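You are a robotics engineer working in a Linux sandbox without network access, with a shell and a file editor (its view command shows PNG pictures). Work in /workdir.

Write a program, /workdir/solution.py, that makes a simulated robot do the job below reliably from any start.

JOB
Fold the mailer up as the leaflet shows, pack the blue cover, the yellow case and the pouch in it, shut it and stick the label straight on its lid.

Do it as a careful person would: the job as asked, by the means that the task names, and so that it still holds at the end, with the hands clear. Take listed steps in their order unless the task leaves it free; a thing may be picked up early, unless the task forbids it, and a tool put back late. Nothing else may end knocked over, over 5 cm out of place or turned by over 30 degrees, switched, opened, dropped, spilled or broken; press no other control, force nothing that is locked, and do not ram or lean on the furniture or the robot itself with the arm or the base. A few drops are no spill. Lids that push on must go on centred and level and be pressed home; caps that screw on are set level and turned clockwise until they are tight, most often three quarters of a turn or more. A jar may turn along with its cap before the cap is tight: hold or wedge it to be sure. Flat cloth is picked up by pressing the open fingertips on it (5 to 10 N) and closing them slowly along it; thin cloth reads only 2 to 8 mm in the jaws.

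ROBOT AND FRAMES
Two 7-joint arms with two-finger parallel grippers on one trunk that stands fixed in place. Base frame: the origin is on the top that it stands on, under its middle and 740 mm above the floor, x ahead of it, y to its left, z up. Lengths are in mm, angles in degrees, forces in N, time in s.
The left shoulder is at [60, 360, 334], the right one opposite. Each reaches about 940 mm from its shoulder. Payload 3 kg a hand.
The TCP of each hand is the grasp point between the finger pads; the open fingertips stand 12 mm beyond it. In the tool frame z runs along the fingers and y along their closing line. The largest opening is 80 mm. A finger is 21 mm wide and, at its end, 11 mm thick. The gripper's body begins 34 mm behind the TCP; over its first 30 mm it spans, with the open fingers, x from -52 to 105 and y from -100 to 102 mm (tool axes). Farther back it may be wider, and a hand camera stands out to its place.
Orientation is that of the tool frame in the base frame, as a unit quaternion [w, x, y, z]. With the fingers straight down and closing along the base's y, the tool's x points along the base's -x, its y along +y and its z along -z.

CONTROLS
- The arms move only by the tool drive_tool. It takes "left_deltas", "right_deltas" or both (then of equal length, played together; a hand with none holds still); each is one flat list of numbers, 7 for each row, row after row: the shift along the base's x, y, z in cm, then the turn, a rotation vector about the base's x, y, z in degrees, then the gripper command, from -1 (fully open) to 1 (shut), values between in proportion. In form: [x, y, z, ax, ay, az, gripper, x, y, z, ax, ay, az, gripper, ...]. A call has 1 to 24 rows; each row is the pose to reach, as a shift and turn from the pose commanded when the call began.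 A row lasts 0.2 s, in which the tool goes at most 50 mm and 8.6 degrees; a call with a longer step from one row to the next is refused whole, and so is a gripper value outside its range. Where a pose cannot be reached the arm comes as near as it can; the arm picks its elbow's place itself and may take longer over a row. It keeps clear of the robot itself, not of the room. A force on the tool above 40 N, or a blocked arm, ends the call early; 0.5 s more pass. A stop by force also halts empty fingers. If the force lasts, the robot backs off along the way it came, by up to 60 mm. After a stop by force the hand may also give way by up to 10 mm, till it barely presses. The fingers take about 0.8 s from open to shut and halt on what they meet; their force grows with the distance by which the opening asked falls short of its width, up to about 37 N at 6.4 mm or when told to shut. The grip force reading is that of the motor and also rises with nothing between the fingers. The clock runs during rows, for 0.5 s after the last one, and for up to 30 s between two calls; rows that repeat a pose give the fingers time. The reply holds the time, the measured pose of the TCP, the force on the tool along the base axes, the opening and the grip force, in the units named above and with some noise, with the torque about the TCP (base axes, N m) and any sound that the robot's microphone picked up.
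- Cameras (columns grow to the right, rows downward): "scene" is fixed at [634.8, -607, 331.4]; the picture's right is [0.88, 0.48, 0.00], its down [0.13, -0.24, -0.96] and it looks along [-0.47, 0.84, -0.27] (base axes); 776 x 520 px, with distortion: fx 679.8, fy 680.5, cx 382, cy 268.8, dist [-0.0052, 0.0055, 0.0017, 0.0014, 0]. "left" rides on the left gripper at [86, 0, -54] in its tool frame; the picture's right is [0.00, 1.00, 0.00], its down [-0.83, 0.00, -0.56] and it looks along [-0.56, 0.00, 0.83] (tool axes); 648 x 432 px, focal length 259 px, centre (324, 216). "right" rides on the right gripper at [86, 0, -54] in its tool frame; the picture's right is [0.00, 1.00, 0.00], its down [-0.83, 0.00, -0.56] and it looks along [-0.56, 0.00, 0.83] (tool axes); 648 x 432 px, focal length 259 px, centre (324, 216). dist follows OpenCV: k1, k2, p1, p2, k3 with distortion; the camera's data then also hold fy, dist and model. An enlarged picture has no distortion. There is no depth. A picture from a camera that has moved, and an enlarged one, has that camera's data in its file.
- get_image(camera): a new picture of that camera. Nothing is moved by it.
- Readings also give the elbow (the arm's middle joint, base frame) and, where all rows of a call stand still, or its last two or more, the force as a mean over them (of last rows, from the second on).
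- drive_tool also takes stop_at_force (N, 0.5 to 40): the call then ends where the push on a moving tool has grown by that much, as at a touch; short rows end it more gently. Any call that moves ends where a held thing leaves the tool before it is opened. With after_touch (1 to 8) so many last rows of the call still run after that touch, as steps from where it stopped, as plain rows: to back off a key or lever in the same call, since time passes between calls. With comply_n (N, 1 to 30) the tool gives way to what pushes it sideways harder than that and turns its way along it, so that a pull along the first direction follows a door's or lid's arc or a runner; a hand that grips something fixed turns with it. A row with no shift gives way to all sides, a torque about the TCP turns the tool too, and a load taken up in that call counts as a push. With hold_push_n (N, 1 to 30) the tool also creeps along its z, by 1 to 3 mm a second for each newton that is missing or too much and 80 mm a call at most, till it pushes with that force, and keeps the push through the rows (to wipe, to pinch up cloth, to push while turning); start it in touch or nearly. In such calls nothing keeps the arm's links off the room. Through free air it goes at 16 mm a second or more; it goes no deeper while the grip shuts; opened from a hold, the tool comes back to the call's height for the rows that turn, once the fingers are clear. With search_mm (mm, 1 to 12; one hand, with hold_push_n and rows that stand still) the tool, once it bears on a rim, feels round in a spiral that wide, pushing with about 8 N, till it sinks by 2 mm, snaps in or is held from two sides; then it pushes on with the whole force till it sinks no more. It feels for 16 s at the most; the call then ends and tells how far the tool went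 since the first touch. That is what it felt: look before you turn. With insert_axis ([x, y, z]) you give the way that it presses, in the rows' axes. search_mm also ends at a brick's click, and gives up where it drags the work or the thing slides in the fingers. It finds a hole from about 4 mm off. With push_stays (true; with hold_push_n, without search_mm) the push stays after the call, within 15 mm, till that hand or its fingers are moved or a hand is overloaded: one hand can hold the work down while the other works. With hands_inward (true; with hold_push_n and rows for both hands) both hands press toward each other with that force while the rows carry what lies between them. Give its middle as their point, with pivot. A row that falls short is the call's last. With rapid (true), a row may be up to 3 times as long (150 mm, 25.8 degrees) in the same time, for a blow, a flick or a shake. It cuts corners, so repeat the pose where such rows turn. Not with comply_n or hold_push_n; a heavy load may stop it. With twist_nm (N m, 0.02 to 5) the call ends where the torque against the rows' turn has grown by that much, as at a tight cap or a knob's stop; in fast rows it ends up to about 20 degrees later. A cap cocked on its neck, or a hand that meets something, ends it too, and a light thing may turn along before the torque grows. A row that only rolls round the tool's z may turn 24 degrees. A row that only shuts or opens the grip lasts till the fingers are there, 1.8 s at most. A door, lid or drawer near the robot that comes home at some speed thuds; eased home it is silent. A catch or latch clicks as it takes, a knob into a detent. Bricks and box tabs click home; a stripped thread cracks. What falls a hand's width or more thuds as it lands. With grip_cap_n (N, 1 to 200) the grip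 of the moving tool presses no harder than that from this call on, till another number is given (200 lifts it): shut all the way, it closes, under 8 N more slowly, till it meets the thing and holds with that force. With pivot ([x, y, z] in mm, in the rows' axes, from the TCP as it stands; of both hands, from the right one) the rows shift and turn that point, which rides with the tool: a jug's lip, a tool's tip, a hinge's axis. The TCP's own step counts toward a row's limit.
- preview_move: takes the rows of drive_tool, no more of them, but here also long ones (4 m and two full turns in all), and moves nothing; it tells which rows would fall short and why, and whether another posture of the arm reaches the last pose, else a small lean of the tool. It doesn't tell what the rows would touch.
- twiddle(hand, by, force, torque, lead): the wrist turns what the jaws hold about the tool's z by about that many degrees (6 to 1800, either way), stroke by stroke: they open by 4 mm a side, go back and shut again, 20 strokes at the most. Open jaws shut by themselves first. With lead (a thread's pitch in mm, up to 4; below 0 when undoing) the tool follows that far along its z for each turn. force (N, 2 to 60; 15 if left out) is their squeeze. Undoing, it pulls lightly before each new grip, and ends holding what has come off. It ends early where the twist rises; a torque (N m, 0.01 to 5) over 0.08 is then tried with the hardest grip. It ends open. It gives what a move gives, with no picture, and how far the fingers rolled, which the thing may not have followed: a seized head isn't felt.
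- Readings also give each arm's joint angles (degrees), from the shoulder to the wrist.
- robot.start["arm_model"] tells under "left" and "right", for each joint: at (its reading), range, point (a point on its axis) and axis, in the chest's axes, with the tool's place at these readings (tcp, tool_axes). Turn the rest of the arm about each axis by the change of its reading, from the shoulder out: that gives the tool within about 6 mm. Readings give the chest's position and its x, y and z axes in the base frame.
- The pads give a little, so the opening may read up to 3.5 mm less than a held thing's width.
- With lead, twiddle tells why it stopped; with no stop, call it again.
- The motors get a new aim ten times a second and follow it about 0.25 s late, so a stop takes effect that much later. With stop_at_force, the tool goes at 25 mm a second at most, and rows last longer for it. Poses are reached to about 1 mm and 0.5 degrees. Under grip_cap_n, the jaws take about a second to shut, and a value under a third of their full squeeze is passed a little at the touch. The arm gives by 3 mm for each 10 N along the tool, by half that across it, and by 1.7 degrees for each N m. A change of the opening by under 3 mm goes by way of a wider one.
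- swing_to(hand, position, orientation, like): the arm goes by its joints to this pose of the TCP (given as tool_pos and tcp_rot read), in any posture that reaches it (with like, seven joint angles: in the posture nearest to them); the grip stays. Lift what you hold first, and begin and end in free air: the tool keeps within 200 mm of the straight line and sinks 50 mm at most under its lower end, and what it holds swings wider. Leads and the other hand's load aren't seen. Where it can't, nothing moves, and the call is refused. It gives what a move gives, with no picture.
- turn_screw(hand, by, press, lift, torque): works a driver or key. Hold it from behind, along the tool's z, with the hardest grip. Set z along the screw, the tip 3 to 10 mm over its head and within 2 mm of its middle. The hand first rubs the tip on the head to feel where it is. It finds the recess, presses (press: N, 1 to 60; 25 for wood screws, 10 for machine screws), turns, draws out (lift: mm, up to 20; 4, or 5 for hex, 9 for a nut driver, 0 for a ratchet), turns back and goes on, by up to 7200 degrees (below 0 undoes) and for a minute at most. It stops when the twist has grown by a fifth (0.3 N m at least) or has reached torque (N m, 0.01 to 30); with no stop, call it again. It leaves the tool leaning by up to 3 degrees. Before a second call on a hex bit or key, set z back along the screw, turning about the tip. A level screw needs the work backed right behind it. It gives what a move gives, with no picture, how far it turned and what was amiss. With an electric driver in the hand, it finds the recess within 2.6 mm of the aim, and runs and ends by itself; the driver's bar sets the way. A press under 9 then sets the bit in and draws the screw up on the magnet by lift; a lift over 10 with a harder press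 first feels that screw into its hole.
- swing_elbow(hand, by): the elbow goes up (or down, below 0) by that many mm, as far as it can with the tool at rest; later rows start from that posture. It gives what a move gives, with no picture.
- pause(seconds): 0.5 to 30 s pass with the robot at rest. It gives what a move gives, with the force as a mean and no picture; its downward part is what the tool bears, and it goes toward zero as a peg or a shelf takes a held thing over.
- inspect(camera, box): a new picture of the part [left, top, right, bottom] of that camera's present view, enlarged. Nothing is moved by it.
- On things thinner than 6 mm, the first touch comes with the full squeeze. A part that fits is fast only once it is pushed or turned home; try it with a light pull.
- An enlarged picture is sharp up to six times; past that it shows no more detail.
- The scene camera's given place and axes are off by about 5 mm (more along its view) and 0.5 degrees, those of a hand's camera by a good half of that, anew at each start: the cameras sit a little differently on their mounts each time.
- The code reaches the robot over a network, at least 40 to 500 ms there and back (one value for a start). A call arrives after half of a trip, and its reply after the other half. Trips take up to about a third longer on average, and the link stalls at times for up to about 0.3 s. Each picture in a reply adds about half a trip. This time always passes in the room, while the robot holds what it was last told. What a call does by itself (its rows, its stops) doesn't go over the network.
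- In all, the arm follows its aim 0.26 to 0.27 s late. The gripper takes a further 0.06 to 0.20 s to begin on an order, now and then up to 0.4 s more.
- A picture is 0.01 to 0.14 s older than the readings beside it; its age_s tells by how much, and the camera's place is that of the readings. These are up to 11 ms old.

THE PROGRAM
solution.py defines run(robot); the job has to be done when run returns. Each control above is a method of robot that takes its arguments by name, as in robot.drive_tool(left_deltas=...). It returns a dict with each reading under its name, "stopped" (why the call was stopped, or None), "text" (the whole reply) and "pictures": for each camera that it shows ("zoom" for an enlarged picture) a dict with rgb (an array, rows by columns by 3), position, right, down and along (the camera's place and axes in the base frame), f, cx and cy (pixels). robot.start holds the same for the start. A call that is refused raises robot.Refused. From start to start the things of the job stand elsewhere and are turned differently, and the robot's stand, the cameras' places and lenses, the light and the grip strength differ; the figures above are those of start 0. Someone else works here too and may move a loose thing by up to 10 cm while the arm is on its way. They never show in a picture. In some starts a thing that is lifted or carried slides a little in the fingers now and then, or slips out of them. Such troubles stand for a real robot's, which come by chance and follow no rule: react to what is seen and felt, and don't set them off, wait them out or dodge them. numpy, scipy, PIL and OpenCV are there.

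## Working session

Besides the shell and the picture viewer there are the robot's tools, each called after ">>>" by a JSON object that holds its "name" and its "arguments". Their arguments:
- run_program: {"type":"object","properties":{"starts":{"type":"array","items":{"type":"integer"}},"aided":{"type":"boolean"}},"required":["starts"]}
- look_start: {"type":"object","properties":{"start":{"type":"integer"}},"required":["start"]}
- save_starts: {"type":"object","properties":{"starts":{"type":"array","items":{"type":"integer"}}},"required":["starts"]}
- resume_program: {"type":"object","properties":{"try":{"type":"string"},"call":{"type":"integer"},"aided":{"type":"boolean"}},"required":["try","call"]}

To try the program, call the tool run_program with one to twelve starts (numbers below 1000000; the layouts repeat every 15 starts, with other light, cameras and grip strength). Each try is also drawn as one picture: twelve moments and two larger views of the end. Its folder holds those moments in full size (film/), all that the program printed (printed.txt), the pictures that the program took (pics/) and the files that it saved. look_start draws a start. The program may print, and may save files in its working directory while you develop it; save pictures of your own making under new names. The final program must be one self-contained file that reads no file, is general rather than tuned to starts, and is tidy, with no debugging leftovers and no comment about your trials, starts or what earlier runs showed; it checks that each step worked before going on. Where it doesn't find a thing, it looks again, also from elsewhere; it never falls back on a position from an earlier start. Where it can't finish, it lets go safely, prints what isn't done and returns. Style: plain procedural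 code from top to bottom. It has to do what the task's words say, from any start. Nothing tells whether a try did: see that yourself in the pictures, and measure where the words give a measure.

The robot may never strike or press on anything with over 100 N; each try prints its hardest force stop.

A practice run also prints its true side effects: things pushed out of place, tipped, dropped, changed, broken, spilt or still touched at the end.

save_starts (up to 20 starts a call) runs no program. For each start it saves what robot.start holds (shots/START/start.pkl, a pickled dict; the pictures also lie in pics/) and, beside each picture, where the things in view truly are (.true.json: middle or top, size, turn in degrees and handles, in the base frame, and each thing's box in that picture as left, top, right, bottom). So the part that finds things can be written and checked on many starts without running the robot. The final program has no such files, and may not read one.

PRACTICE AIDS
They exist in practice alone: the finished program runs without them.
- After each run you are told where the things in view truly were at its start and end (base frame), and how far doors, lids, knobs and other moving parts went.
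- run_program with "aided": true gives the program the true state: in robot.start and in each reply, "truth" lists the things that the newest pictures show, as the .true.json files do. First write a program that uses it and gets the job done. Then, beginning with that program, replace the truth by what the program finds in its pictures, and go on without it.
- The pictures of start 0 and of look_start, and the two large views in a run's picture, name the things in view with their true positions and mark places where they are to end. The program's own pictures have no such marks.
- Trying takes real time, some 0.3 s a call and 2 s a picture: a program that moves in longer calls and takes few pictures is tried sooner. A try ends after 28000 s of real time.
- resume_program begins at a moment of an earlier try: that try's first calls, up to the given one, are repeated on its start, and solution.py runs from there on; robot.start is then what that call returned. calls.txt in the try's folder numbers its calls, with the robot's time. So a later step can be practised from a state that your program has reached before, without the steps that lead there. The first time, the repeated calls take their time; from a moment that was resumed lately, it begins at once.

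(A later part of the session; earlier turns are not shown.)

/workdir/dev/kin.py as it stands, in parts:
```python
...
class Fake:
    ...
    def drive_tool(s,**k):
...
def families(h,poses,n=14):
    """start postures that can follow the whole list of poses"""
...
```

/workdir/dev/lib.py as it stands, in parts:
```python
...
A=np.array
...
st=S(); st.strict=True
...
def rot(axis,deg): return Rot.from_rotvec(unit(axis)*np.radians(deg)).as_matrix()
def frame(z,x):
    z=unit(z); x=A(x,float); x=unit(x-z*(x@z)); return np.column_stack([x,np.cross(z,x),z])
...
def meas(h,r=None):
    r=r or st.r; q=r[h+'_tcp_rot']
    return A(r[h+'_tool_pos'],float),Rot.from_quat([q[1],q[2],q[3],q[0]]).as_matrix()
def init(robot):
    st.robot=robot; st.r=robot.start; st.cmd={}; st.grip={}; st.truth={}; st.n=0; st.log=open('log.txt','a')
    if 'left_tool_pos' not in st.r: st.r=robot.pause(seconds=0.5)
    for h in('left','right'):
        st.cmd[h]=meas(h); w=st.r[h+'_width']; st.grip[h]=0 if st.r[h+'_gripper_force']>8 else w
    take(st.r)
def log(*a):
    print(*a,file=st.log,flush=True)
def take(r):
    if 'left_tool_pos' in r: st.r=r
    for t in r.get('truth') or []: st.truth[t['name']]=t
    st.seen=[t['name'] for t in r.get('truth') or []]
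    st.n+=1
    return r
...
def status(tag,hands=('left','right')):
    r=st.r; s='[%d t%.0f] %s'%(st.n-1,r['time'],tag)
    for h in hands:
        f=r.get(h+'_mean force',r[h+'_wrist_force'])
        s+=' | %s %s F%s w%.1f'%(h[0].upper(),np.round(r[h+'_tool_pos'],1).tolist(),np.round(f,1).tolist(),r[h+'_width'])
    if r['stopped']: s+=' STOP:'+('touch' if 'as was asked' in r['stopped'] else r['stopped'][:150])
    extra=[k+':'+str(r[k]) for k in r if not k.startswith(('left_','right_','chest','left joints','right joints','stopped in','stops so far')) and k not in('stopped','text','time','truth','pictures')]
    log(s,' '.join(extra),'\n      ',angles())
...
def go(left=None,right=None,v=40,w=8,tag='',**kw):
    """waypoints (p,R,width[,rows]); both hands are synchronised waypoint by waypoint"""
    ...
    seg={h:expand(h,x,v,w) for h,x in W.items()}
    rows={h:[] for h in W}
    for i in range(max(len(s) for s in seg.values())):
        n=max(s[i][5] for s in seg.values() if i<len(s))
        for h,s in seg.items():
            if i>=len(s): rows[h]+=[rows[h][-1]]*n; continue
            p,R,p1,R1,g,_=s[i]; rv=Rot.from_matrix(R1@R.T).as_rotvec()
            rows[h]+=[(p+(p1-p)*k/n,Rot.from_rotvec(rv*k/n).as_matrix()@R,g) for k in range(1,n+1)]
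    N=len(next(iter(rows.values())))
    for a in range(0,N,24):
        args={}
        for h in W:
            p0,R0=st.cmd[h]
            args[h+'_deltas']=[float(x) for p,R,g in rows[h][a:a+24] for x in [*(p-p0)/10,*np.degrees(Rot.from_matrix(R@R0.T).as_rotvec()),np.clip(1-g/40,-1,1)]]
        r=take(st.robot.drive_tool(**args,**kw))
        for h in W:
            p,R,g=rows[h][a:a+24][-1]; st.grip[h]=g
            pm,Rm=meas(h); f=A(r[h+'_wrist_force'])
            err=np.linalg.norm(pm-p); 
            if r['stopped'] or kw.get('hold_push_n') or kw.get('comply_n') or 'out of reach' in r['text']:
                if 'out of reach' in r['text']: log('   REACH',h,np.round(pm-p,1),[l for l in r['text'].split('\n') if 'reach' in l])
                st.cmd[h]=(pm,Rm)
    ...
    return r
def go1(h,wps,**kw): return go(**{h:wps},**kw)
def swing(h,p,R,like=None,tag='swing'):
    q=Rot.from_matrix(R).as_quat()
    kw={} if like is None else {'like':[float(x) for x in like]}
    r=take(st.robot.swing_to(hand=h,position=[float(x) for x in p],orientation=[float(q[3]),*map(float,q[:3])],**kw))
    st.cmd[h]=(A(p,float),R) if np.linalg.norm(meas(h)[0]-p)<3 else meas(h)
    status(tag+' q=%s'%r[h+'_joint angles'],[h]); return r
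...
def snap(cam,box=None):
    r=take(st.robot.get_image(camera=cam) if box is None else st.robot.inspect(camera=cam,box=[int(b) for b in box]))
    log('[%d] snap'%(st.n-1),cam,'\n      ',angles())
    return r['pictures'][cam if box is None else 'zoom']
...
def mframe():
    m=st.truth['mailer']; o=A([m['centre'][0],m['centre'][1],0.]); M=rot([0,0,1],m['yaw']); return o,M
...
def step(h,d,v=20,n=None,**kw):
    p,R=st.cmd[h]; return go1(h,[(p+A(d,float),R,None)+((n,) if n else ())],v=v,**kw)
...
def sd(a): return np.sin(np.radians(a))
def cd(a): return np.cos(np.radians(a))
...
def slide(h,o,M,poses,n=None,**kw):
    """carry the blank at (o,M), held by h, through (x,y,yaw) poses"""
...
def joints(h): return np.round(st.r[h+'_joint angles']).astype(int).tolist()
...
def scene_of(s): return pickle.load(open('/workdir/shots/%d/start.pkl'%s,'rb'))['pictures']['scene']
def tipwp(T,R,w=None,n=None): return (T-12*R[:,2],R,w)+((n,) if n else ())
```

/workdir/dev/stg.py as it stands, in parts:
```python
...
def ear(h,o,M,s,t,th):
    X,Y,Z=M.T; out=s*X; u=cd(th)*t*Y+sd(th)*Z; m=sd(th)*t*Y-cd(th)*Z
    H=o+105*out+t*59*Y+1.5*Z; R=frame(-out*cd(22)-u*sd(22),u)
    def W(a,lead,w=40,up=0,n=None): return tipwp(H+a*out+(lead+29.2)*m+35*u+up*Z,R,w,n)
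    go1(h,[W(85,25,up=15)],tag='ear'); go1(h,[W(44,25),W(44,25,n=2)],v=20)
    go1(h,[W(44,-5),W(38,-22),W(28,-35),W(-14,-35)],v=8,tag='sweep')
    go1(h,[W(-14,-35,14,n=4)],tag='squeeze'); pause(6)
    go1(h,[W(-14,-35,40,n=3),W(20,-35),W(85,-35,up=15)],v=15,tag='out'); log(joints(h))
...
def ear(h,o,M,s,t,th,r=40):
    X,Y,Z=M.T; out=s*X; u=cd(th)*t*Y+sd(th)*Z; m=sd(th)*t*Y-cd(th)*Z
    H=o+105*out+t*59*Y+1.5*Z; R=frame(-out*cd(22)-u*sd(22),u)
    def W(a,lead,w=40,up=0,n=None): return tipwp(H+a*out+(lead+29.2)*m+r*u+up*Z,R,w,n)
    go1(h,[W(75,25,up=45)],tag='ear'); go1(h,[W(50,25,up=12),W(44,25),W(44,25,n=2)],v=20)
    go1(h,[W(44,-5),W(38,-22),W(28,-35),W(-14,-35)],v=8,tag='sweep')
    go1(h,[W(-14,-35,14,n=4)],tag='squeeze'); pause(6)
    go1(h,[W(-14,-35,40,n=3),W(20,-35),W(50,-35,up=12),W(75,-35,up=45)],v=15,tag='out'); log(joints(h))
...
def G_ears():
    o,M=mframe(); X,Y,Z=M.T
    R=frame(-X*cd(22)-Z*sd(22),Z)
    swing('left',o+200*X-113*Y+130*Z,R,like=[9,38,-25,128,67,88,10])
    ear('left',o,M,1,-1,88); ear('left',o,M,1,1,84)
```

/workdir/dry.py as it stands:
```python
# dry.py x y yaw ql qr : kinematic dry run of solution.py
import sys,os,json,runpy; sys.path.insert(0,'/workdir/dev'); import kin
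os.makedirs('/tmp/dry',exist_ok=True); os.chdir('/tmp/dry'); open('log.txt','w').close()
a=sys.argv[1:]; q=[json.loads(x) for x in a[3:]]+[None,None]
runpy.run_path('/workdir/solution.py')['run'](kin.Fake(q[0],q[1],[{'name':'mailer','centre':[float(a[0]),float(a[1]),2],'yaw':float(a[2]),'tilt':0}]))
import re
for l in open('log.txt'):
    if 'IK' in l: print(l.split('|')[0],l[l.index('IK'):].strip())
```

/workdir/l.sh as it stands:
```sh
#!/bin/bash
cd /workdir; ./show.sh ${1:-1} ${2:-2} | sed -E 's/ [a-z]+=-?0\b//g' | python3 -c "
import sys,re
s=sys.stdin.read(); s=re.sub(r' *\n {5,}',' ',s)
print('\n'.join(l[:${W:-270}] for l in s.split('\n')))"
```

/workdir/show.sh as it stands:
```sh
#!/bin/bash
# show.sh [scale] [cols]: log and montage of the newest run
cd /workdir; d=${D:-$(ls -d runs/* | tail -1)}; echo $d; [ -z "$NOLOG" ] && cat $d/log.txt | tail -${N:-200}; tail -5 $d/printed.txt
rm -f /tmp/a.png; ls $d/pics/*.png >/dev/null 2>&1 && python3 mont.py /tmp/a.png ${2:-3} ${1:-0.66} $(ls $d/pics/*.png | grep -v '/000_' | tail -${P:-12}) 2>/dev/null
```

```bash
cd /workdir; ./l.sh 1 2
```

```text
runs/040_start11
[1 t199]  | L [362.1, 344.2, 48.2] F[0.1, 0.0, 0.5] w2.5 | R [377.4, 151.6, 81.0] F[-0.2, -0.2, 0.1] w30.5 M[335, 248, 2] y111 t0 fw=89 lbe=90 lfe=90 liw=98 llw=1 low=90 lwt=81 rbe=-1
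[2 t200]  | L [362.0, 344.2, 48.2] F[0.1, -0.3, 0.1] w2.5 | R [376.0, 153.0, 38.5] F[-0.3, -0.0, -0.0] w30.5 M[335, 248, 2] y111 t0 bw=84 fw=89 lbe=90 lfe=90 liw=98 llw=1 low=90 lwt=81
[3 t202]  | L [361.7, 345.0, 48.1] F[-0.1, 2.0, 0.5] w2.5 | R [376.4, 152.2, 38.7] F[0.5, -1.8, 0.2] w8.7 M[335, 249, 2] y111 t0 bw=84 fw=89 lbe=90 lfe=90 liw=100 llw=1 low=90 lwt=81
[4 t205]  | L [401.6, 451.4, 249.8] F[0.4, 0.3, 0.2] w29.8 | R [376.4, 152.4, 38.7] F[-0.3, 0.1, 0.6] w8.7 M[335, 249, 2] y111 t0 bw=84 fw=84 lbe=90 lfe=90 liw=99 llw=1 low=90 lwt=81 l=-13 rbe=-1
[5 t209] slide | L [401.6, 451.0, 249.6] F[0.1, 0.1, 0.2] w29.8 | R [250.6, 51.1, 38.5] F[0.0, 1.0, 3.3] w8.7 M[307, 140, 2] y55 t0 bw=84 fw=84 lbe=90 lfe=90 liw=100 llw=1 low=90 lwt=81 l=-13
[32, 25, 27, 142, -37, 18, -53]
[6] snap scene M[307, 140, 2] y55 t0 bw=84 fw=84 lbe=90 lfe=90 liw=100 llw=1 low=90 lwt=81 l=-13
[7 t212] swing q=[12.1, 33.6, -17.1, 113.7, 52.3, 96.0, 21.2] | L [514.1, 239.1, 130.2] F[-1.0, -0.7, -0.4] w29.8 M[307, 140, 2] y55 t0 bw=84 fw=84 lbe=90 lfe=90 liw=100 llw=1 low=90 lwt=81
[8 t213] ear | L [510.2, 229.4, 88.7] F[0.1, 0.0, 0.0] w39.7 | R [250.5, 51.1, 38.5] F[-1.0, -0.2, 4.2] w8.7 M[307, 140, 2] y55 t0 bw=84 fw=84 lbe=90 lfe=90 liw=100 llw=1 low=90 lwt=81
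[9 t215]  | L [492.2, 203.5, 42.7] F[-0.1, -0.4, -0.4] w39.7 | R [250.5, 51.1, 38.5] F[-0.4, -0.8, 4.1] w8.7 M[307, 140, 2] y55 t0 fw=84 lbe=90 lfe=90 liw=100 llw=1 low=90 lwt=81
[10 t219] sweep | L [409.9, 193.0, 46.9] F[0.8, 1.0, -0.1] w39.7 | R [250.2, 50.9, 38.5] F[-2.0, 0.4, 6.3] w8.7 M[307, 140, 2] y55 t0 fw=84 lbe=90 lfe=90 liw=100 low=90 lwt=81 rbe=-1 rfe=121
[11 t221] squeeze | L [410.3, 192.7, 47.1] F[2.3, 0.1, 0.0] w14.1 | R [249.1, 51.5, 38.5] F[-2.6, 0.2, 4.4] w8.7 M[304, 141, 2] y56 t0 fw=84 lbe=90 lfe=90 liw=100 llw=1 low=90 lwt=81 rfe=148
[12 t227] pause | L [410.3, 192.8, 47.1] F[2.5, 0.0, -0.0] w14.1 | R [249.1, 51.5, 38.5] F[-3.0, 0.3, 4.1] w8.7 M[304, 141, 2] y56 t0 fw=84 lbe=90 lfe=90 liw=100 llw=1 low=90 lwt=81 rfe=148
[13 t230] out | L [461.2, 265.7, 91.1] F[-0.5, -0.6, -0.1] w40.0 | R [250.1, 51.1, 38.7] F[-0.7, -2.9, 5.9] w8.7 M[307, 140, 2] y55 t0 fw=84 lbe=90 lfe=90 liw=100 low=90 lwt=81 rfe=87
[12, 34, -19, 122, 50, 92, 16]
[14 t232] ear | L [318.8, 363.5, 84.0] F[0.7, 0.1, 0.1] w40.0 | R [250.1, 51.0, 38.7] F[-1.4, -0.9, 3.3] w8.7 M[307, 140, 2] y55 t0 bw=84 fw=84 lbe=90 lfe=90 liw=100 llw=1 low=90 lwt=81 rbe=-1
[15 t234]  | L [302.5, 339.2, 39.1] F[0.4, 0.1, -0.1] w40.0 | R [250.1, 51.1, 38.7] F[-0.3, -0.1, 3.8] w8.7 M[307, 140, 2] y55 t0 bw=84 fw=84 lbe=90 lfe=90 liw=100 llw=1 low=90 lwt=81 rbe=-1
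[16 t238] sweep | L [317.9, 259.1, 46.9] F[1.6, 3.2, 0.0] w40.0 | R [249.4, 50.4, 38.4] F[-1.0, -2.0, 3.3] w8.7 M[305, 140, 4] y55 t1 lbe=90 lfe=90 liw=100 low=90 lwt=81 rbe=121 rfe=87
[17 t241] squeeze | L [317.6, 258.7, 46.4] F[1.5, 3.2, -0.4] w17.2 | R [249.6, 50.4, 38.4] F[-1.7, -3.4, 4.0] w8.7 M[306, 140, 4] y55 t1 lbe=90 lfe=90 liw=100 low=90 lwt=81 rbe=140 rfe=87
[18 t247] pause | L [317.2, 258.4, 46.3] F[1.3, 2.2, -0.8] w13.5 | R [249.7, 50.7, 38.3] F[-1.2, -2.6, 3.8] w8.7 M[306, 140, 4] y55 t1 lbe=90 lfe=90 liw=100 low=90 lwt=80 rbe=146 rfe=87 rlw=2
[19 t250] out | L [368.4, 330.3, 91.7] F[0.5, -0.4, -0.3] w39.4 | R [250.1, 51.1, 38.5] F[-0.2, -0.6, 3.9] w8.7 M[307, 140, 2] y55 t0 lbe=90 lfe=90 liw=100 low=90 lwt=80 rbe=87 rlw=1
[8, 26, -24, 138, 44, 88, -1]
[20] snap scene M[307, 140, 2] y55 t0 lbe=90 lfe=90 liw=100 low=90 lwt=80 rbe=87 rlw=1
```

View /tmp/a.png

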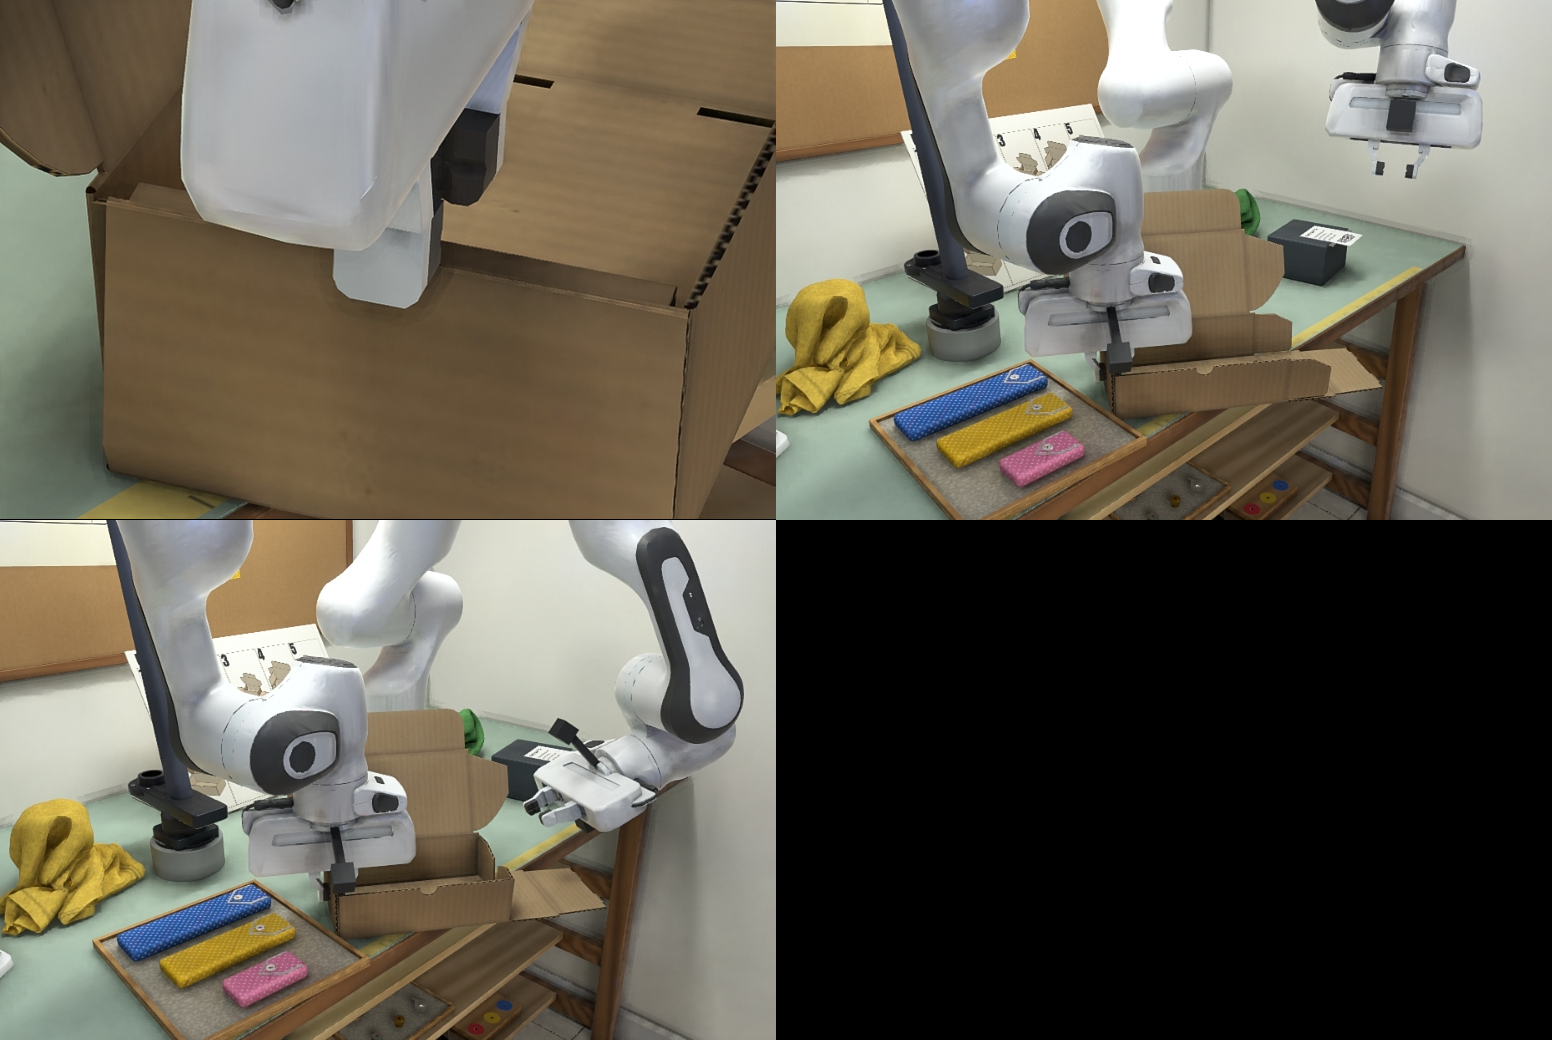

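```bash
cd /workdir; cat > /tmp/f.py <<'E'
import sys; sys.path.insert(0,'/workdir/dev')
from lib import *; import kin
def path(o,M,s,cam,E=58):
    X,Y,Z=M.T; out=s*X; H=o+108*out+1.5*Z-5*Y; w=42
    def d(a): return out*cd(a)+Z*sd(a)
    def pose(lead,E,w=w,n=None):
        R=frame(-d(E),cam*Y); return tipwp(lead+(9.2+w/2)*d(E-90),R,w,n)
    def lift(w1,c,E):
        Q=H+63.5*d(w1)+6.5*d(w1+c/2)+60*d(w1+c)-1.5*d(w1+c+90)
        return pose(Q-20*d(max(w1+c,E)),E)
    def back(z,E,w=w,a=2.5,n=None):
        return tipwp(H+a*out+z*Z-w/2*d(E-90),frame(-d(E),cam*Y),w,n)
    K=A([(0,0),(10,8),(30,20),(60,38),(85,54)])
    return [x[:2] for x in [pose(H+150*out+110*Z,E),pose(H+146*out-18*Z,E)]+[lift(a,np.interp(a,*K.T),E) for a in range(0,86,20)]+[back(57,60),back(25,90)]]
for x,y,yaw in((305,140,55),(315,150,62),(353,150,62)):
  for cam in(-1,1):
    print(x,y,yaw,cam); kin.families('left',path(A([x,y,0.]),rot(Z,yaw),1,cam),n=20)
E
python3 /tmp/f.py; python3 -c "
import sys; sys.path.insert(0,'/workdir/dev'); import kin; print(kin.MODEL['left']['range'])"
```

```text
305 140 55 -1
    [62, 47, -74, 133, 63, 84, 90] -> [110, 38, -63, 157, 84, 34, 114] margin 5
    [87, -73, -101, 134, -51, 71, -188] -> [115, -51, -111, 157, -90, 47, -131] margin 17
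    [27, 18, -36, 136, 38, 61, 107] -> [106, 34, -61, 157, 81, 29, 115] margin 4
    [-88, 55, 74, 136, -35, 60, -199] -> [-57, 38, 63, 157, -84, 33, -132] margin 10
305 140 55 1
    [25, 17, -34, 136, 37, 61, -73] -> [55, 14, -17, 162, 44, 6, -41] margin 12
    [92, -54, -107, 136, -34, 59, -20] -> [122, -39, -116, 157, -84, 34, 49] margin 15
    [-5, 14, -5, 137, 28, 56, -66] -> [40, 13, -7, 164, 25, 3, -27] margin 10
    [-65, 24, 53, 138, 4, 51, -48] -> [23, 12, 1, 165, -6, 3, -4] margin 9
315 150 62 -1
    [61, 47, -76, 136, 64, 84, 91] -> [107, 37, -63, 158, 84, 32, 119] margin 0
    [79, -72, -101, 138, -51, 69, -186] -> [112, -50, -111, 158, -91, 46, -126] margin 16
    [-99, 65, 77, 139, -46, 64, -189] -> [-59, 36, 63, 158, -84, 32, -127] margin 15
    [19, 14, -32, 140, 37, 58, 109] -> [103, 32, -60, 158, 81, 27, 119] margin 0
    [-91, 41, 71, 142, -21, 51, -208] -> [-59, 36, 63, 158, -84, 32, -127] margin 1
315 150 62 1
    [23, 15, -37, 140, 38, 59, -72] -> [54, 14, -18, 163, 47, 6, -39] margin 11
    [-2, 12, -12, 141, 32, 55, -67] -> [41, 13, -9, 165, 32, 3, -28] margin 9
    [-27, 12, 13, 141, 26, 53, -63] -> [31, 12, -3, 166, 14, 2, -15] margin 8
    [86, -47, -107, 141, -28, 53, -23] -> [118, -39, -115, 158, -86, 35, 53] margin 13
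    [-58, 16, 42, 142, 17, 50, -56] -> [25, 12, 0, 166, 3, 2, -6] margin 8
353 150 62 -1
    [55, 47, -72, 130, 64, 85, 94] -> [101, 40, -63, 152, 81, 36, 118] margin 1
    [86, -73, -102, 131, -51, 70, -186] -> [114, -53, -111, 152, -88, 48, -130] margin 20
    [-90, 57, 73, 133, -36, 60, -195] -> [-56, 38, 61, 152, -79, 33, -132] margin 14
    [30, 23, -44, 132, 44, 64, 106] -> [100, 39, -62, 152, 80, 34, 119] margin 0
353 150 62 1
    [22, 20, -35, 133, 40, 62, -71] -> [52, 17, -21, 158, 41, 9, -37] margin 16
    [90, -55, -108, 133, -35, 59, -17] -> [119, -43, -116, 152, -83, 39, 49] margin 20
    [-8, 16, -6, 134, 30, 57, -64] -> [35, 15, -9, 160, 21, 6, -22] margin 14
    [-37, 18, 23, 134, 21, 53, -57] -> [22, 14, 0, 160, 1, 5, -7] margin 14
    [-63, 24, 49, 135, 7, 51, -47] -> [16, 14, 3, 160, -8, 6, 0] margin 14
[[-164.0, 164.0], [-99.0, 99.0], [-164.0, 164.0], [6.0, 174.0], [-164.0, 164.0], [-33.0, 179.0], [-209.0, 119.0]]
```

```bash
cd /workdir; sed -i 's/^for x,y,yaw in.*/for x,y,yaw in((300,135,45),(290,130,38),(348,135,45)):/; s/for cam in(-1,1)/for cam in(-1,)/' /tmp/f.py; python3 /tmp/f.py
```

```text
300 135 45 -1
    [61, 47, -69, 125, 59, 85, 90] -> [110, 38, -63, 155, 82, 34, 107] margin 12
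    [99, -75, -101, 126, -51, 77, -191] -> [118, -53, -111, 155, -90, 49, -140] margin 15
    [37, 25, -41, 128, 40, 67, 102] -> [108, 36, -61, 155, 81, 32, 108] margin 11
    [-79, 65, 75, 127, -43, 70, -197] -> [-54, 40, 64, 155, -83, 36, -140] margin 11
290 130 38 -1
    [63, 49, -67, 121, 58, 86, 89] -> [110, 37, -61, 154, 81, 32, 103] margin 16
    [41, 28, -42, 123, 40, 70, 101] -> [109, 36, -60, 154, 80, 31, 103] margin 16
    [-72, 68, 75, 123, -45, 74, -198] -> [-52, 41, 64, 154, -83, 37, -145] margin 8
348 135 45 -1
    [41, 36, -48, 117, 46, 76, 100] -> [101, 42, -61, 148, 78, 37, 107] margin 12
    [-72, 68, 74, 117, -43, 73, -198] -> [-52, 43, 62, 148, -79, 38, -147] margin 9
```

```bash
cd /workdir; cat >> dev/stg.py <<'E'
def slide2(hs,o,M,poses,**kw):
    loc={h:(M.T@(st.cmd[h][0]-o),M.T@st.cmd[h][1]) for h in hs}; cur=A([o[0],o[1],np.degrees(np.arctan2(M[1,0],M[0,0]))]); w={h:[] for h in hs}
    for q in poses:
        q=A(q,float); d=q-cur; d[2]=(d[2]+180)%360-180; k=int(max(np.linalg.norm(d[:2])/10,abs(d[2])/3))+1
        for i in range(1,k+1):
            c=cur+d*i/k; Mi=rot(Z,c[2])
            for h in hs: w[h].append((A([c[0],c[1],0])+Mi@loc[h][0],Mi@loc[h][1],None,1))
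        cur=cur+d
    go(**w,tag='slide',**kw); return A([cur[0],cur[1],0]),rot(Z,cur[2])
def wall(h,o,M,s,like,cam,y0,to,E=58):
    X,Y,Z=M.T; out=s*X; H=o+108*out+1.5*Z+y0*Y; w=42
    def d(a): return out*cd(a)+Z*sd(a)
    def pose(lead,E,w=w,n=None):
        R=frame(-d(E),cam*Y); return tipwp(lead+(9.2+w/2)*d(E-90),R,w,n)
    def lift(w1,c,E):
        Q=H+63.5*d(w1)+6.5*d(w1+c/2)+60*d(w1+c)-1.5*d(w1+c+90)
        return pose(Q-20*d(max(w1+c,E)),E)
    def back(z,E,w=w,a=2.5,n=None):
        return tipwp(H+a*out+z*Z-w/2*d(E-90),frame(-d(E),cam*Y),w,n)
    swing(h,*pose(H+150*out+110*Z,E)[:2],like=like)
    go1(h,[pose(H+146*out-18*Z,E)],v=20); go1(h,[pose(H+121*out-18*Z,E)],v=10)
    K=A([(0,0),(10,8),(30,20),(60,38),(85,54)])
    go1(h,[lift(a,np.interp(a,*K.T),E) for a in range(0,86,5)],v=12,tag='w85')
    go1(h,[back(57,60,a=4),back(48,68),back(38,80),back(27,90)],v=6,w=4,tag='down'); log(joints(h))
    st.strict=False
    go1(h,[back(27,90,x,n=2) for x in(36,30,25)],tag='close')
    o,M=slide2(['left','right'],o,M,[to]); X,Y,Z=M.T; out=s*X
    p,R=st.cmd[h]
    go1(h,[(p,R,None,12)],hold_push_n=15,tag='press15')
    p,R=st.cmd[h]; p=p+out*(105-(p-o)@out)
    go1(h,[(p,R,9,8)],hold_push_n=15,tag='close9')
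    go1(h,[(None,None,9,12)],hold_push_n=28,tag='press28')
    go1(h,[(None,None,9,6)],tag='still')
    st.strict=True
E
cat > solution.py <<'E'
import sys; sys.path.insert(0,'/workdir/dev')
from stg import *
def run(robot):
    init(robot); st.scene=scene_of(11); st.grip['right']=0
    o,M=mframe()
    wall('left',o,M,1,[25,17,-34,136,37,61,-73],1,-35,(255,150,55)); snap('scene')
E
tail -2 runs/040_start11/calls.txt
```

```text
100 250.3 s drive_tool
101 250.4 s get_image
```

>>> {"name": "resume_program", "arguments": {"try": "040_start11", "call": 101, "aided": true}}

```text
start 11: the program ran to its end; ended at 279 s after 13 calls; force stops 0; side effects: order box front is still touched; order box right side is still touched; order box right roll is still touched; order box right inner is still touched; order box left side is still touched; order box left inner is still touched; picture: runs/041_start11/film.png
truly, at the start (base frame, mm): mailer middle [254.0, 264.0, 2.0], turned 91.0 degrees; blue cover middle [135.0, -120.0, 14.0], turned 88.0 degrees; mailer inside top [250.0, 263.0, 3.0], turned 91.0 degrees; yellow case middle [212.0, -122.0, 14.0], turned 88.0 degrees; pouch middle [285.0, -124.0, 14.0], turned 88.0 degrees; label middle [233.0, 601.0, 75.0], turned 101.0 degrees; mailer right front ear middle [341.0, 397.0, 2.0], turned to -0.0 degrees (shut 90.0, open 0.0); mailer right inner wall middle [250.0, 473.0, 2.0], turned to 0.0 degrees (shut 90.0, open 0.0); mailer right wall top middle [251.0, 438.0, 2.0], turned to 0.0 degrees (shut 90.0, open 0.0); mailer right outer wall middle [251.0, 403.0, 2.0], turned to -0.0 degrees (shut 90.0, open 0.0); mailer front wall middle [345.0, 265.0, 2.0], turned to -0.0 degrees (shut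 90.0, open 0.0); label feeder middle [196.0, 594.0, 38.0], turned 101.0 degrees; mailer left front ear middle [346.0, 134.0, 2.0], turned to -0.0 degrees (shut 90.0, open 0.0); mailer right back ear middle [162.0, 393.0, 2.0], turned to 0.0 degrees (shut 90.0, open 0.0)
truly, at the end (base frame, mm): mailer middle [252.0, 150.0, 2.0], turned 55.0 degrees; blue cover middle [154.0, -86.0, 14.0], turned 85.0 degrees; mailer inside top [248.0, 152.0, 3.0], turned 55.0 degrees; yellow case middle [231.0, -93.0, 14.0], turned 85.0 degrees; pouch middle [303.0, -100.0, 14.0], turned 85.0 degrees; label middle [233.0, 601.0, 75.0], turned 101.0 degrees; mailer right front ear middle [341.0, 216.0, 35.0], turned to 89.6 degrees (shut 90.0, open 0.0); mailer left inner wall middle [194.0, 66.0, 35.0], turned to 101.1 degrees (shut 90.0, open 0.0); mailer left outer wall middle [190.0, 60.0, 33.0], turned to 89.7 degrees (shut 90.0, open 0.0); mailer left wall top middle [192.0, 63.0, 65.0], turned to 79.3 degrees (shut 90.0, open 0.0); mailer left front ear middle [222.0, 42.0, 35.0], turned to 89.5 degrees (shut 90.0, open 0.0); mailer right outer wall middle [313.0, 239.0, 33.0], turned to 89.7 degrees (shut 90.0, open 0.0); mailer right inner wall middle [309.0, 234.0, 35.0], turned to 102.0 degrees (shut 90.0, open 0.0); mailer left back ear middle [162.0, 84.0, 35.0], turned to 89.5 degrees (shut 90.0, open 0.0); mailer right back ear middle [281.0, 257.0, 35.0], turned to 89.5 degrees (shut 90.0, open 0.0); mailer front wall middle [303.0, 114.0, 33.0], turned to 83.3 degrees (shut 90.0, open 0.0)
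truly, parts that move: mailer right front ear turns from 90 (shut) to 0 (open) degrees: -0 at the start, -0 to 147.9 on the way, 89.6 at the end; mailer right inner wall turns from 90 (shut) to 0 (open) degrees: 0 at the start, -2 to 102.4 on the way, 102 at the end; mailer right wall top turns from 90 (shut) to 0 (open) degrees: 0 at the start, -2.1 to 87 on the way, 78.2 at the end; mailer right outer wall turns from 90 (shut) to 0 (open) degrees: -0 at the start, -0 to 89.7 on the way, 89.7 at the end; mailer front wall turns from 90 (shut) to 0 (open) degrees: -0 at the start, -0 to 89.2 on the way, 83.3 at the end; mailer left front ear turns from 90 (shut) to 0 (open) degrees: -0 at the start, -0 to 90 on the way, 89.5 at the end; mailer right back ear turns from 90 (shut) to 0 (open) degrees: 0 at the start, -0.9 to 148.2 on the way, 89.5 at the end; mailer left wall top turns from 90 (shut) to 0 (open) degrees: 81 at the start, 79.3 to 81 on the way, 79.3 at the end
```

```bash
cd /workdir; ./l.sh 1 2
```

```text
runs/041_start11
[1 t252] swing q=[21.5, 19.6, -28.9, 131.6, 37.4, 61.0, -70.3] | L [501.7, 357.6, 105.8] F[1.5, 0.0, -0.6] w40.4 M[307, 140, 2] y55 t0 bw=84 fw=84 lbe=90 lfe=90 liw=100 llw=1 low=90 lwt=80
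[2 t254]  | L [500.2, 355.4, -21.5] F[-0.1, 0.4, 0.0] w42.4 | R [250.3, 51.0, 38.5] F[-1.0, 1.3, 1.5] w8.8 M[307, 140, 2] y55 t0 bw=84 fw=84 lbe=90 lfe=90 liw=100 llw=1 low=90 lwt=80
[3 t256]  | L [487.3, 336.2, -20.8] F[5.9, 7.3, -0.2] w41.7 | R [249.1, 49.3, 38.5] F[-4.2, -6.4, 8.4] w8.8 M[306, 138, 2] y55 t0 bw=84 fw=84 lbe=90 lfe=90 liw=100 llw=1 low=90 lwt=80 riw=-2 rwt=-2
[4 t261] w85 | L [406.6, 222.5, 96.9] F[0.7, -0.7, 1.4] w42.7 | R [250.0, 50.9, 38.4] F[-2.6, -0.5, 4.0] w8.8 M[307, 140, 2] y55 t0 lbe=90 lfe=90 liw=100 low=90 lwt=80 rbe=87 rfe=87 riw=12 row=74 rwt=46
[5 t262] w85 | L [400.3, 214.4, 93.1] F[1.7, -0.2, 1.5] w42.7 | R [250.1, 51.0, 38.4] F[-0.5, 0.8, 0.6] w8.8 M[307, 140, 2] y55 t0 lbe=90 lfe=90 liw=100 low=90 lwt=80 rbe=88 rfe=88 riw=12 row=79 rwt=49
[6 t266] down | L [390.8, 196.5, 40.8] F[22.3, 16.3, 19.3] w42.6 | R [245.4, 46.9, 38.3] F[-13.3, -13.2, 7.3] w8.8 M[302, 136, 2] y55 t0 lbe=90 lfe=90 liw=101 low=90 lwt=80 rbe=89 rfe=89 riw=61 row=88 rwt=87
[8, 15, 15, 159, -4, 9, -7]
[7 t268] close | L [393.9, 199.6, 41.1] F[7.5, 4.8, 3.9] w25.4 | R [247.2, 49.2, 38.4] F[-8.1, -5.5, 5.4] w8.8 M[303, 139, 2] y56 t0 lbe=90 lfe=90 liw=101 low=90 lwt=80 rbe=89 rfe=89 riw=75 row=89 rwt=86
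[8 t270] slide | L [341.3, 210.8, 38.0] F[11.0, 5.4, 6.2] w25.5 | R [194.9, 59.2, 38.3] F[-7.0, -4.3, 3.0] w8.8 M[250, 149, 2] y56 t0 lbe=90 lfe=90 liw=101 low=90 lwt=80 rbe=89 rfe=89 riw=78 row=89 rwt=86
[9 t273] press15 | L [340.1, 209.9, 32.7] F[15.0, 8.0, 12.6] w25.4 | R [193.9, 59.1, 38.4] F[-9.6, -6.3, 5.2] w8.8 M[249, 149, 2] y56 t0 lbe=90 lfe=90 liw=101 low=90 lwt=80 rbe=89 rfe=89 riw=81 row=89 rwt=85
[10 t276] close9 | L [343.8, 214.0, 33.4] F[-0.5, 0.5, 5.7] w15.9 | R [196.2, 60.4, 38.1] F[0.0, 0.6, 0.1] w8.8 STOP:stopped in row 8 (left hand): the held thing left the tool; the commanded pose is now the measured one M[252, 150, 2] y56 t0 lbe=90 lfe=90 liw=101 low=90
[11 t278] press28 | L [344.1, 213.3, 33.5] F[-2.0, 2.9, 17.4] w10.0 | R [195.9, 60.1, 38.2] F[-1.3, -1.1, 0.2] w8.8 STOP:stopped in row 3 (left hand): the held thing left the tool; the commanded pose is now the measured one M[252, 150, 2] y55 t0 lbe=90 lfe=90 liw=101 lo
[12 t279] still | L [344.0, 213.5, 33.9] F[1.6, 1.7, 2.2] w9.5 | R [195.8, 60.2, 38.2] F[-1.1, -0.8, 0.5] w8.8 STOP:stopped in row 3 (left hand): the held thing left the tool; the commanded pose is now the measured one M[252, 150, 2] y55 t0 lbe=90 lfe=90 liw=101 low=90 
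[13] snap scene M[252, 150, 2] y55 t0 fw=83 lbe=90 lfe=90 liw=101 llw=1 low=90 lwt=79 rbe=90 rfe=90 riw=102 row=90
```

```bash
cd /workdir
cat >> dev/stg.py <<'E'
def fgrip(o,M,s,r,th,x=80):
    X,Y,Z=M.T; u=-Y*cd(th)+Z*sd(th)
    return o+s*x*X-59*Y+1.5*Z+r*u, frame(-u*cd(18)-s*X*sd(18),s*X)
def let_go(h,park):
    p,R=st.cmd[h]; go1(h,[(p,R,30,3),(p-60*R[:,2],R),(A(park,float),R)],tag='let go')
def take_front(h,o,M,s,th=85):
    go1(h,[(*fgrip(o,M,s,130,th,105),30)]); go1(h,[fgrip(o,M,s,85,th,92),(None,None,None,2)]); go1(h,[fgrip(o,M,s,48,th),(None,None,None,2)],v=12); go1(h,[(None,None,0,3)],tag='F grip'); log(joints(h))
def G_swap():
    o,M=mframe(); X,Y,Z=M.T
    let_go('left',[400,450,250]); step('right',60*Z)
    take_front('right',o,M,-1)
    o,M=slide('right',o,M,[(325,200,90),(305,140,55)]); log(joints('right'))
def wall(h,o,M,s,like,cam,y0,to,E=58):
    X,Y,Z=M.T; out=s*X; H=o+108*out+1.5*Z+y0*Y; w=42
    def d(a): return out*cd(a)+Z*sd(a)
    def pose(lead,E,w=w,n=None):
        R=frame(-d(E),cam*Y); return tipwp(lead+(9.2+w/2)*d(E-90),R,w,n)
    def lift(w1,c,E):
        Q=H+63.5*d(w1)+6.5*d(w1+c/2)+60*d(w1+c)-1.5*d(w1+c+90)
        return pose(Q-20*d(max(w1+c,E)),E)
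    def back(z,E,w=w,a=2.5,n=None):
        return tipwp(H+a*out+z*Z-w/2*d(E-90),frame(-d(E),cam*Y),w,n)
    swing(h,*pose(H+150*out+110*Z,E)[:2],like=like)
    go1(h,[pose(H+148*out-20*Z,E)],v=20); go1(h,[pose(H+126*out-20*Z,E)],v=10)
    K=A([(0,0),(10,8),(30,20),(60,38),(85,54)])
    go1(h,[lift(a,np.interp(a,*K.T),E) for a in range(0,86,5)],v=12,tag='w85')
    go1(h,[back(57,60,a=4),back(48,68),back(38,80),back(27,90)],v=6,w=4,tag='down'); log(joints(h))
    st.strict=False
    go1(h,[back(27,90,x,n=2) for x in(36,30,25)],tag='close')
    o,M=slide2(['left','right'],o,M,[to]); X,Y,Z=M.T; out=s*X
    p,R=st.cmd[h]
    go1(h,[(p,R,None,12)],hold_push_n=15,tag='press15')
    p,R=st.cmd[h]; p=p+out*(105-(p-o)@out)
    go1(h,[(p,R,9,8)],hold_push_n=15,tag='close9')
    for k in range(3):
        r=go1(h,[(None,None,9,12)],hold_push_n=28,tag='press28')
        if 'heard' in r: break
    st.strict=True
E
cat > solution.py <<'E'
import sys; sys.path.insert(0,'/workdir/dev')
from stg import *
def run(robot):
    init(robot); st.scene=scene_of(11); st.grip['left']=0; st.grip['right']=30
    G_swap(); G_ears(); snap('scene')
    o,M=mframe()
    wall('left',o,M,1,[25,17,-34,136,37,61,-73],1,-35,(265,160,58)); snap('scene')
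E
python3 dry.py 335 248 111 "[-10,0,0,140,0,60,0]" "[24,46,36,110,-43,39,-113]" | head -7
```

```text
[1 t0] let go  IKl: err0 margin28 q[-12, -16, -2, 146, -2, 70, -3]
[2 t0]   IKr: err0 margin55 q[20, 39, 41, 112, -38, 43, -116]
[3 t0]   IKr: err0 margin60 q[21, 37, 33, 108, -2, 36, -61]
[4 t0]   IKr: err0 margin57 q[25, 42, 30, 106, -2, 32, -61]
[5 t0]   IKr: err0 margin53 q[30, 46, 26, 104, 0, 29, -62]
[6 t0] F grip  IKr: err0 margin53 q[31, 46, 25, 104, 1, 29, -63]
[7 t0] slide  IKr: err0 margin21 q[37, 26, 27, 148, 40, -12, -35]
```

>>> {"name": "resume_program", "arguments": {"try": "039_start11", "call": 81, "aided": true}}

```text
start 11: the program crashed; ended at 245 s after 19 calls; force stops 0; side effects: order box front is still touched; order box back is still touched; order box right dust is still touched; order box right back ear is still touched; picture: runs/042_start11/film.png
truly, at the start (base frame, mm): mailer middle [254.0, 264.0, 2.0], turned 91.0 degrees; blue cover middle [135.0, -120.0, 14.0], turned 88.0 degrees; mailer inside top [250.0, 263.0, 3.0], turned 91.0 degrees; yellow case middle [212.0, -122.0, 14.0], turned 88.0 degrees; pouch middle [285.0, -124.0, 14.0], turned 88.0 degrees; label middle [233.0, 601.0, 75.0], turned 101.0 degrees; mailer right front ear middle [341.0, 397.0, 2.0], turned to -0.0 degrees (shut 90.0, open 0.0); mailer right inner wall middle [250.0, 473.0, 2.0], turned to 0.0 degrees (shut 90.0, open 0.0); mailer right wall top middle [251.0, 438.0, 2.0], turned to 0.0 degrees (shut 90.0, open 0.0); mailer right outer wall middle [251.0, 403.0, 2.0], turned to -0.0 degrees (shut 90.0, open 0.0); mailer front wall middle [345.0, 265.0, 2.0], turned to -0.0 degrees (shut 90.0, open 0.0); label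 feeder middle [196.0, 594.0, 38.0], turned 101.0 degrees; mailer left front ear middle [346.0, 134.0, 2.0], turned to -0.0 degrees (shut 90.0, open 0.0); mailer right back ear middle [162.0, 393.0, 2.0], turned to 0.0 degrees (shut 90.0, open 0.0)
truly, at the end (base frame, mm): mailer middle [304.0, 138.0, 4.0], turned 55.0 degrees; blue cover middle [156.0, -85.0, 14.0], turned 84.0 degrees; mailer inside top [300.0, 140.0, 6.0], turned 55.0 degrees; yellow case middle [233.0, -92.0, 14.0], turned 84.0 degrees; pouch middle [305.0, -99.0, 14.0], turned 85.0 degrees; label middle [233.0, 601.0, 75.0], turned 101.0 degrees; mailer right back ear middle [316.0, 233.0, 37.0], turned to 135.8 degrees (shut 90.0, open 0.0); mailer left front ear middle [273.0, 30.0, 36.0], turned to 89.5 degrees (shut 90.0, open 0.0); mailer left inner wall middle [245.0, 54.0, 36.0], turned to 98.6 degrees (shut 90.0, open 0.0); mailer left wall top middle [243.0, 51.0, 66.0], turned to 80.7 degrees (shut 90.0, open 0.0); mailer left outer wall middle [241.0, 48.0, 34.0], turned to 89.6 degrees (shut 90.0, open 0.0); mailer right outer wall middle [383.0, 253.0, 7.0], turned to 0.1 degrees (shut 90.0, open 0.0); mailer front wall middle [354.0, 102.0, 37.0], turned to 83.6 degrees (shut 90.0, open 0.0); mailer right lid wing middle [300.0, 284.0, 122.0], turned to 0.5 degrees (shut 90.0, open 0.0); mailer right front ear middle [393.0, 205.0, 40.0], turned to 86.7 degrees (shut 90.0, open 0.0); mailer right wall top middle [403.0, 282.0, 7.0], turned to -0.0 degrees (shut 90.0, open 0.0)
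truly, parts that move: mailer right front ear turns from 90 (shut) to 0 (open) degrees: -0 at the start, -0 to 147.1 on the way, 86.7 at the end; mailer right inner wall turns from 90 (shut) to 0 (open) degrees: 0 at the start, 0 to 0 on the way, -0 at the end; mailer right wall top turns from 90 (shut) to 0 (open) degrees: 0 at the start, 0 to 0 on the way, -0 at the end; mailer right outer wall turns from 90 (shut) to 0 (open) degrees: -0 at the start, -0 to 0.2 on the way, 0.1 at the end; mailer front wall turns from 90 (shut) to 0 (open) degrees: -0 at the start, -0 to 89.2 on the way, 83.6 at the end; mailer left front ear turns from 90 (shut) to 0 (open) degrees: -0 at the start, -0 to 89.5 on the way, 89.5 at the end; mailer right back ear turns from 90 (shut) to 0 (open) degrees: 0 at the start, -0.9 to 144.2 on the way, 135.8 at the end; mailer left wall top turns from 90 (shut) to 0 (open) degrees: 81 at the start, 80.7 to 81 on the way, 80.7 at the end
stopped: squeeze
```

```bash
cd /workdir; W=400 ./l.sh 1 2 | sed -E 's/ (lbe|lfe|liw|llw|low|lwt)=[0-9]+//g' | grep -v -E 'ear \||pause|out \|'
```

```text
runs/042_start11
[1 t202] let go | L [403.0, 449.9, 249.1] F[-0.1, 0.0, 0.4] w29.3 | R [377.1, 150.9, 81.0] F[0.1, -0.9, -0.5] w30.5 M[335, 248, 2] y111 t0 bw=84 fw=83 l=-13
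[2 t203]  | L [403.0, 450.0, 249.0] F[-0.5, -0.1, 0.4] w29.3 | R [376.2, 151.9, 143.5] F[-0.2, -0.4, 0.0] w30.5 M[335, 248, 2] y111 t0 bw=84 fw=83 l=-13
[3 t206]  | L [403.0, 450.0, 249.1] F[0.0, -1.3, -0.3] w29.3 | R [438.1, 174.3, 133.5] F[-0.3, 0.3, 1.4] w30.5 M[335, 248, 2] y111 t0 bw=84 fw=83 l=-13
[4 t207]  | L [402.9, 450.2, 249.1] F[0.4, -0.2, 0.2] w29.3 | R [428.0, 186.8, 89.5] F[0.2, 0.2, -0.5] w30.5 M[335, 248, 2] y111 t0 bw=84 fw=83 l=-13
[5 t209]  | L [403.0, 450.0, 249.1] F[0.0, -0.2, 0.0] w29.3 | R [421.2, 195.8, 50.6] F[0.2, 0.2, -0.2] w30.5 M[335, 248, 2] y111 t0 bw=84 fw=83 l=-13
[6 t210] F grip | L [403.0, 450.0, 249.1] F[-0.1, 0.0, -0.1] w29.3 | R [421.3, 195.8, 50.8] F[-0.0, 0.1, 0.5] w2.6 M[334, 247, 2] y111 t0 bw=84 fw=84 l=-13
[24, 48, 32, 104, -8, 29, -56]
[7 t214] slide | L [403.0, 450.0, 249.1] F[-0.3, 0.0, 0.0] w29.3 | R [310.8, 37.8, 52.9] F[-0.3, 0.5, 0.6] w2.6 M[305, 139, 3] y55 t1 bw=84 fw=84 l=-13
[40, 24, 19, 151, 16, -12, -14]
[8 t218] swing q=[13.0, 33.5, -17.9, 114.3, 53.0, 96.1, 21.0] | L [511.9, 237.6, 129.9] F[0.1, 0.5, -0.7] w29.3 M[305, 139, 3] y55 t1 bw=84 fw=84
[10 t221]  | L [489.5, 204.9, 43.5] F[-0.3, -0.2, -0.4] w39.5 | R [310.2, 37.6, 52.9] F[0.5, 0.9, 0.7] w2.6 M[304, 139, 3] y55 t1 bw=84 fw=84
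[11 t225] sweep | L [407.0, 191.4, 45.7] F[0.6, 0.5, -0.2] w39.5 | R [310.0, 37.3, 52.9] F[-1.0, -0.9, 0.0] w2.6 M[303, 139, 3] y55 t1 fw=84 rbe=-1 rfe=124
[12 t227] squeeze | L [407.4, 191.4, 45.7] F[1.5, 0.2, 0.1] w14.1 | R [309.7, 37.7, 52.9] F[-1.5, 0.4, 0.9] w2.6 M[302, 139, 3] y56 t1 fw=84 rbe=-1 rfe=147
[13, 34, -20, 122, 51, 93, 15]
[16 t240]  | L [300.8, 337.5, 41.5] F[0.2, -0.0, -0.4] w40.1 | R [310.2, 37.4, 52.9] F[-0.2, 0.1, 0.9] w2.6 M[304, 139, 3] y55 t1 bw=84 fw=84 rbe=-1
[17 t244] sweep | L [317.6, 256.5, 46.3] F[2.2, 2.3, -1.6] w40.1 | R [309.9, 36.8, 53.1] F[-2.6, -2.6, 0.7] w2.6 M[302, 138, 4] y56 t1 bw=84 fw=84 rbe=115 rfe=87
[18 t245] squeeze | L [316.5, 258.2, 46.6] F[1.2, 5.4, -0.8] w12.6 | R [311.2, 35.6, 53.7] F[-1.2, -4.9, 0.6] w2.6 STOP:stopped in row 2 (left hand): the held thing left the tool; the commanded pose is now the measured one M[305, 137, 5] y55 t2 bw=85 fw=84 rbe=144 rfe=87
[19] snap scene M[305, 138, 5] y55 t2 fw=84 rbe=143 rfe=87
stopped: squeeze
```

```bash
cd /workdir; python3 - <<'E'
s=open('dev/lib.py').read()
old=s[s.index("    N=len(next(iter(rows.values())))"):s.index("def go1(")]
new='''    N=len(next(iter(rows.values()))); a=0; heard=[]
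    while a<N:
        args={}
        for h in W:
            p0,R0=st.cmd[h]
            args[h+'_deltas']=[float(x) for p,R,g in rows[h][a:a+24] for x in [*(p-p0)/10,*np.degrees(Rot.from_matrix(R@R0.T).as_rotvec()),np.clip(1-g/40,-1,1)]]
        r=take(st.robot.drive_tool(**args,**kw)); why=r['stopped'] or ''
        if 'heard' in r: heard.append(r['heard'])
        for h in W:
            p,R,g=rows[h][a:a+24][-1]; st.grip[h]=g
            pm,Rm=meas(h); f=A(r[h+'_wrist_force'])
            if 'out of reach' in r['text']: log('   REACH',h,np.round(pm-p,1),[l for l in r['text'].split('\\n') if 'reach' in l])
            if why or kw.get('hold_push_n') or kw.get('comply_n'): st.cmd[h]=(pm,Rm)
            elif np.linalg.norm(f)<2.5 and np.linalg.norm(pm-p)<6: st.cmd[h]=(p,R); st.bias[h]=0.5*(pm-p)
            else: st.cmd[h]=(p,R)
        status(tag)
        if 'left the tool' in why:
            a+=int(why.split('row ')[1].split()[0]); continue
        if why and not kw.get('stop_at_force') or 'out of reach' in r['text']:
            if st.strict: snap('scene'); raise SystemExit('stopped: '+tag)
        if why: break
        a+=24
    if heard: r['heard']=heard
    return r
'''
s=s.replace(old,new).replace("p0,R0=st.cmd[h]\n            args","p0,R0=st.cmd[h]; p0=p0+st.bias.pop(h,0)\n            args").replace("st.truth={};","st.truth={}; st.bias={};")
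open('dev/lib.py','w').write(s)
E
cat > solution.py <<'E'
import sys; sys.path.insert(0,'/workdir/dev')
from stg import *
def run(robot):
    init(robot); st.scene=scene_of(11); st.grip['right']=0; st.grip['left']=40
    step('right',-4*Z,n=3)
    o,M=mframe()
    ear('left',o,M,1,1,84)
    wall('left',o,M,1,[25,17,-34,136,37,61,-73],1,-35,(265,160,58)); snap('scene')
E
tail -7 runs/042_start11/calls.txt
```

```text
94 233.2 s pause
95 236.4 s drive_tool
96 238.1 s drive_tool
97 239.9 s drive_tool
98 243.7 s drive_tool
99 245.1 s drive_tool
100 245.2 s get_image
```

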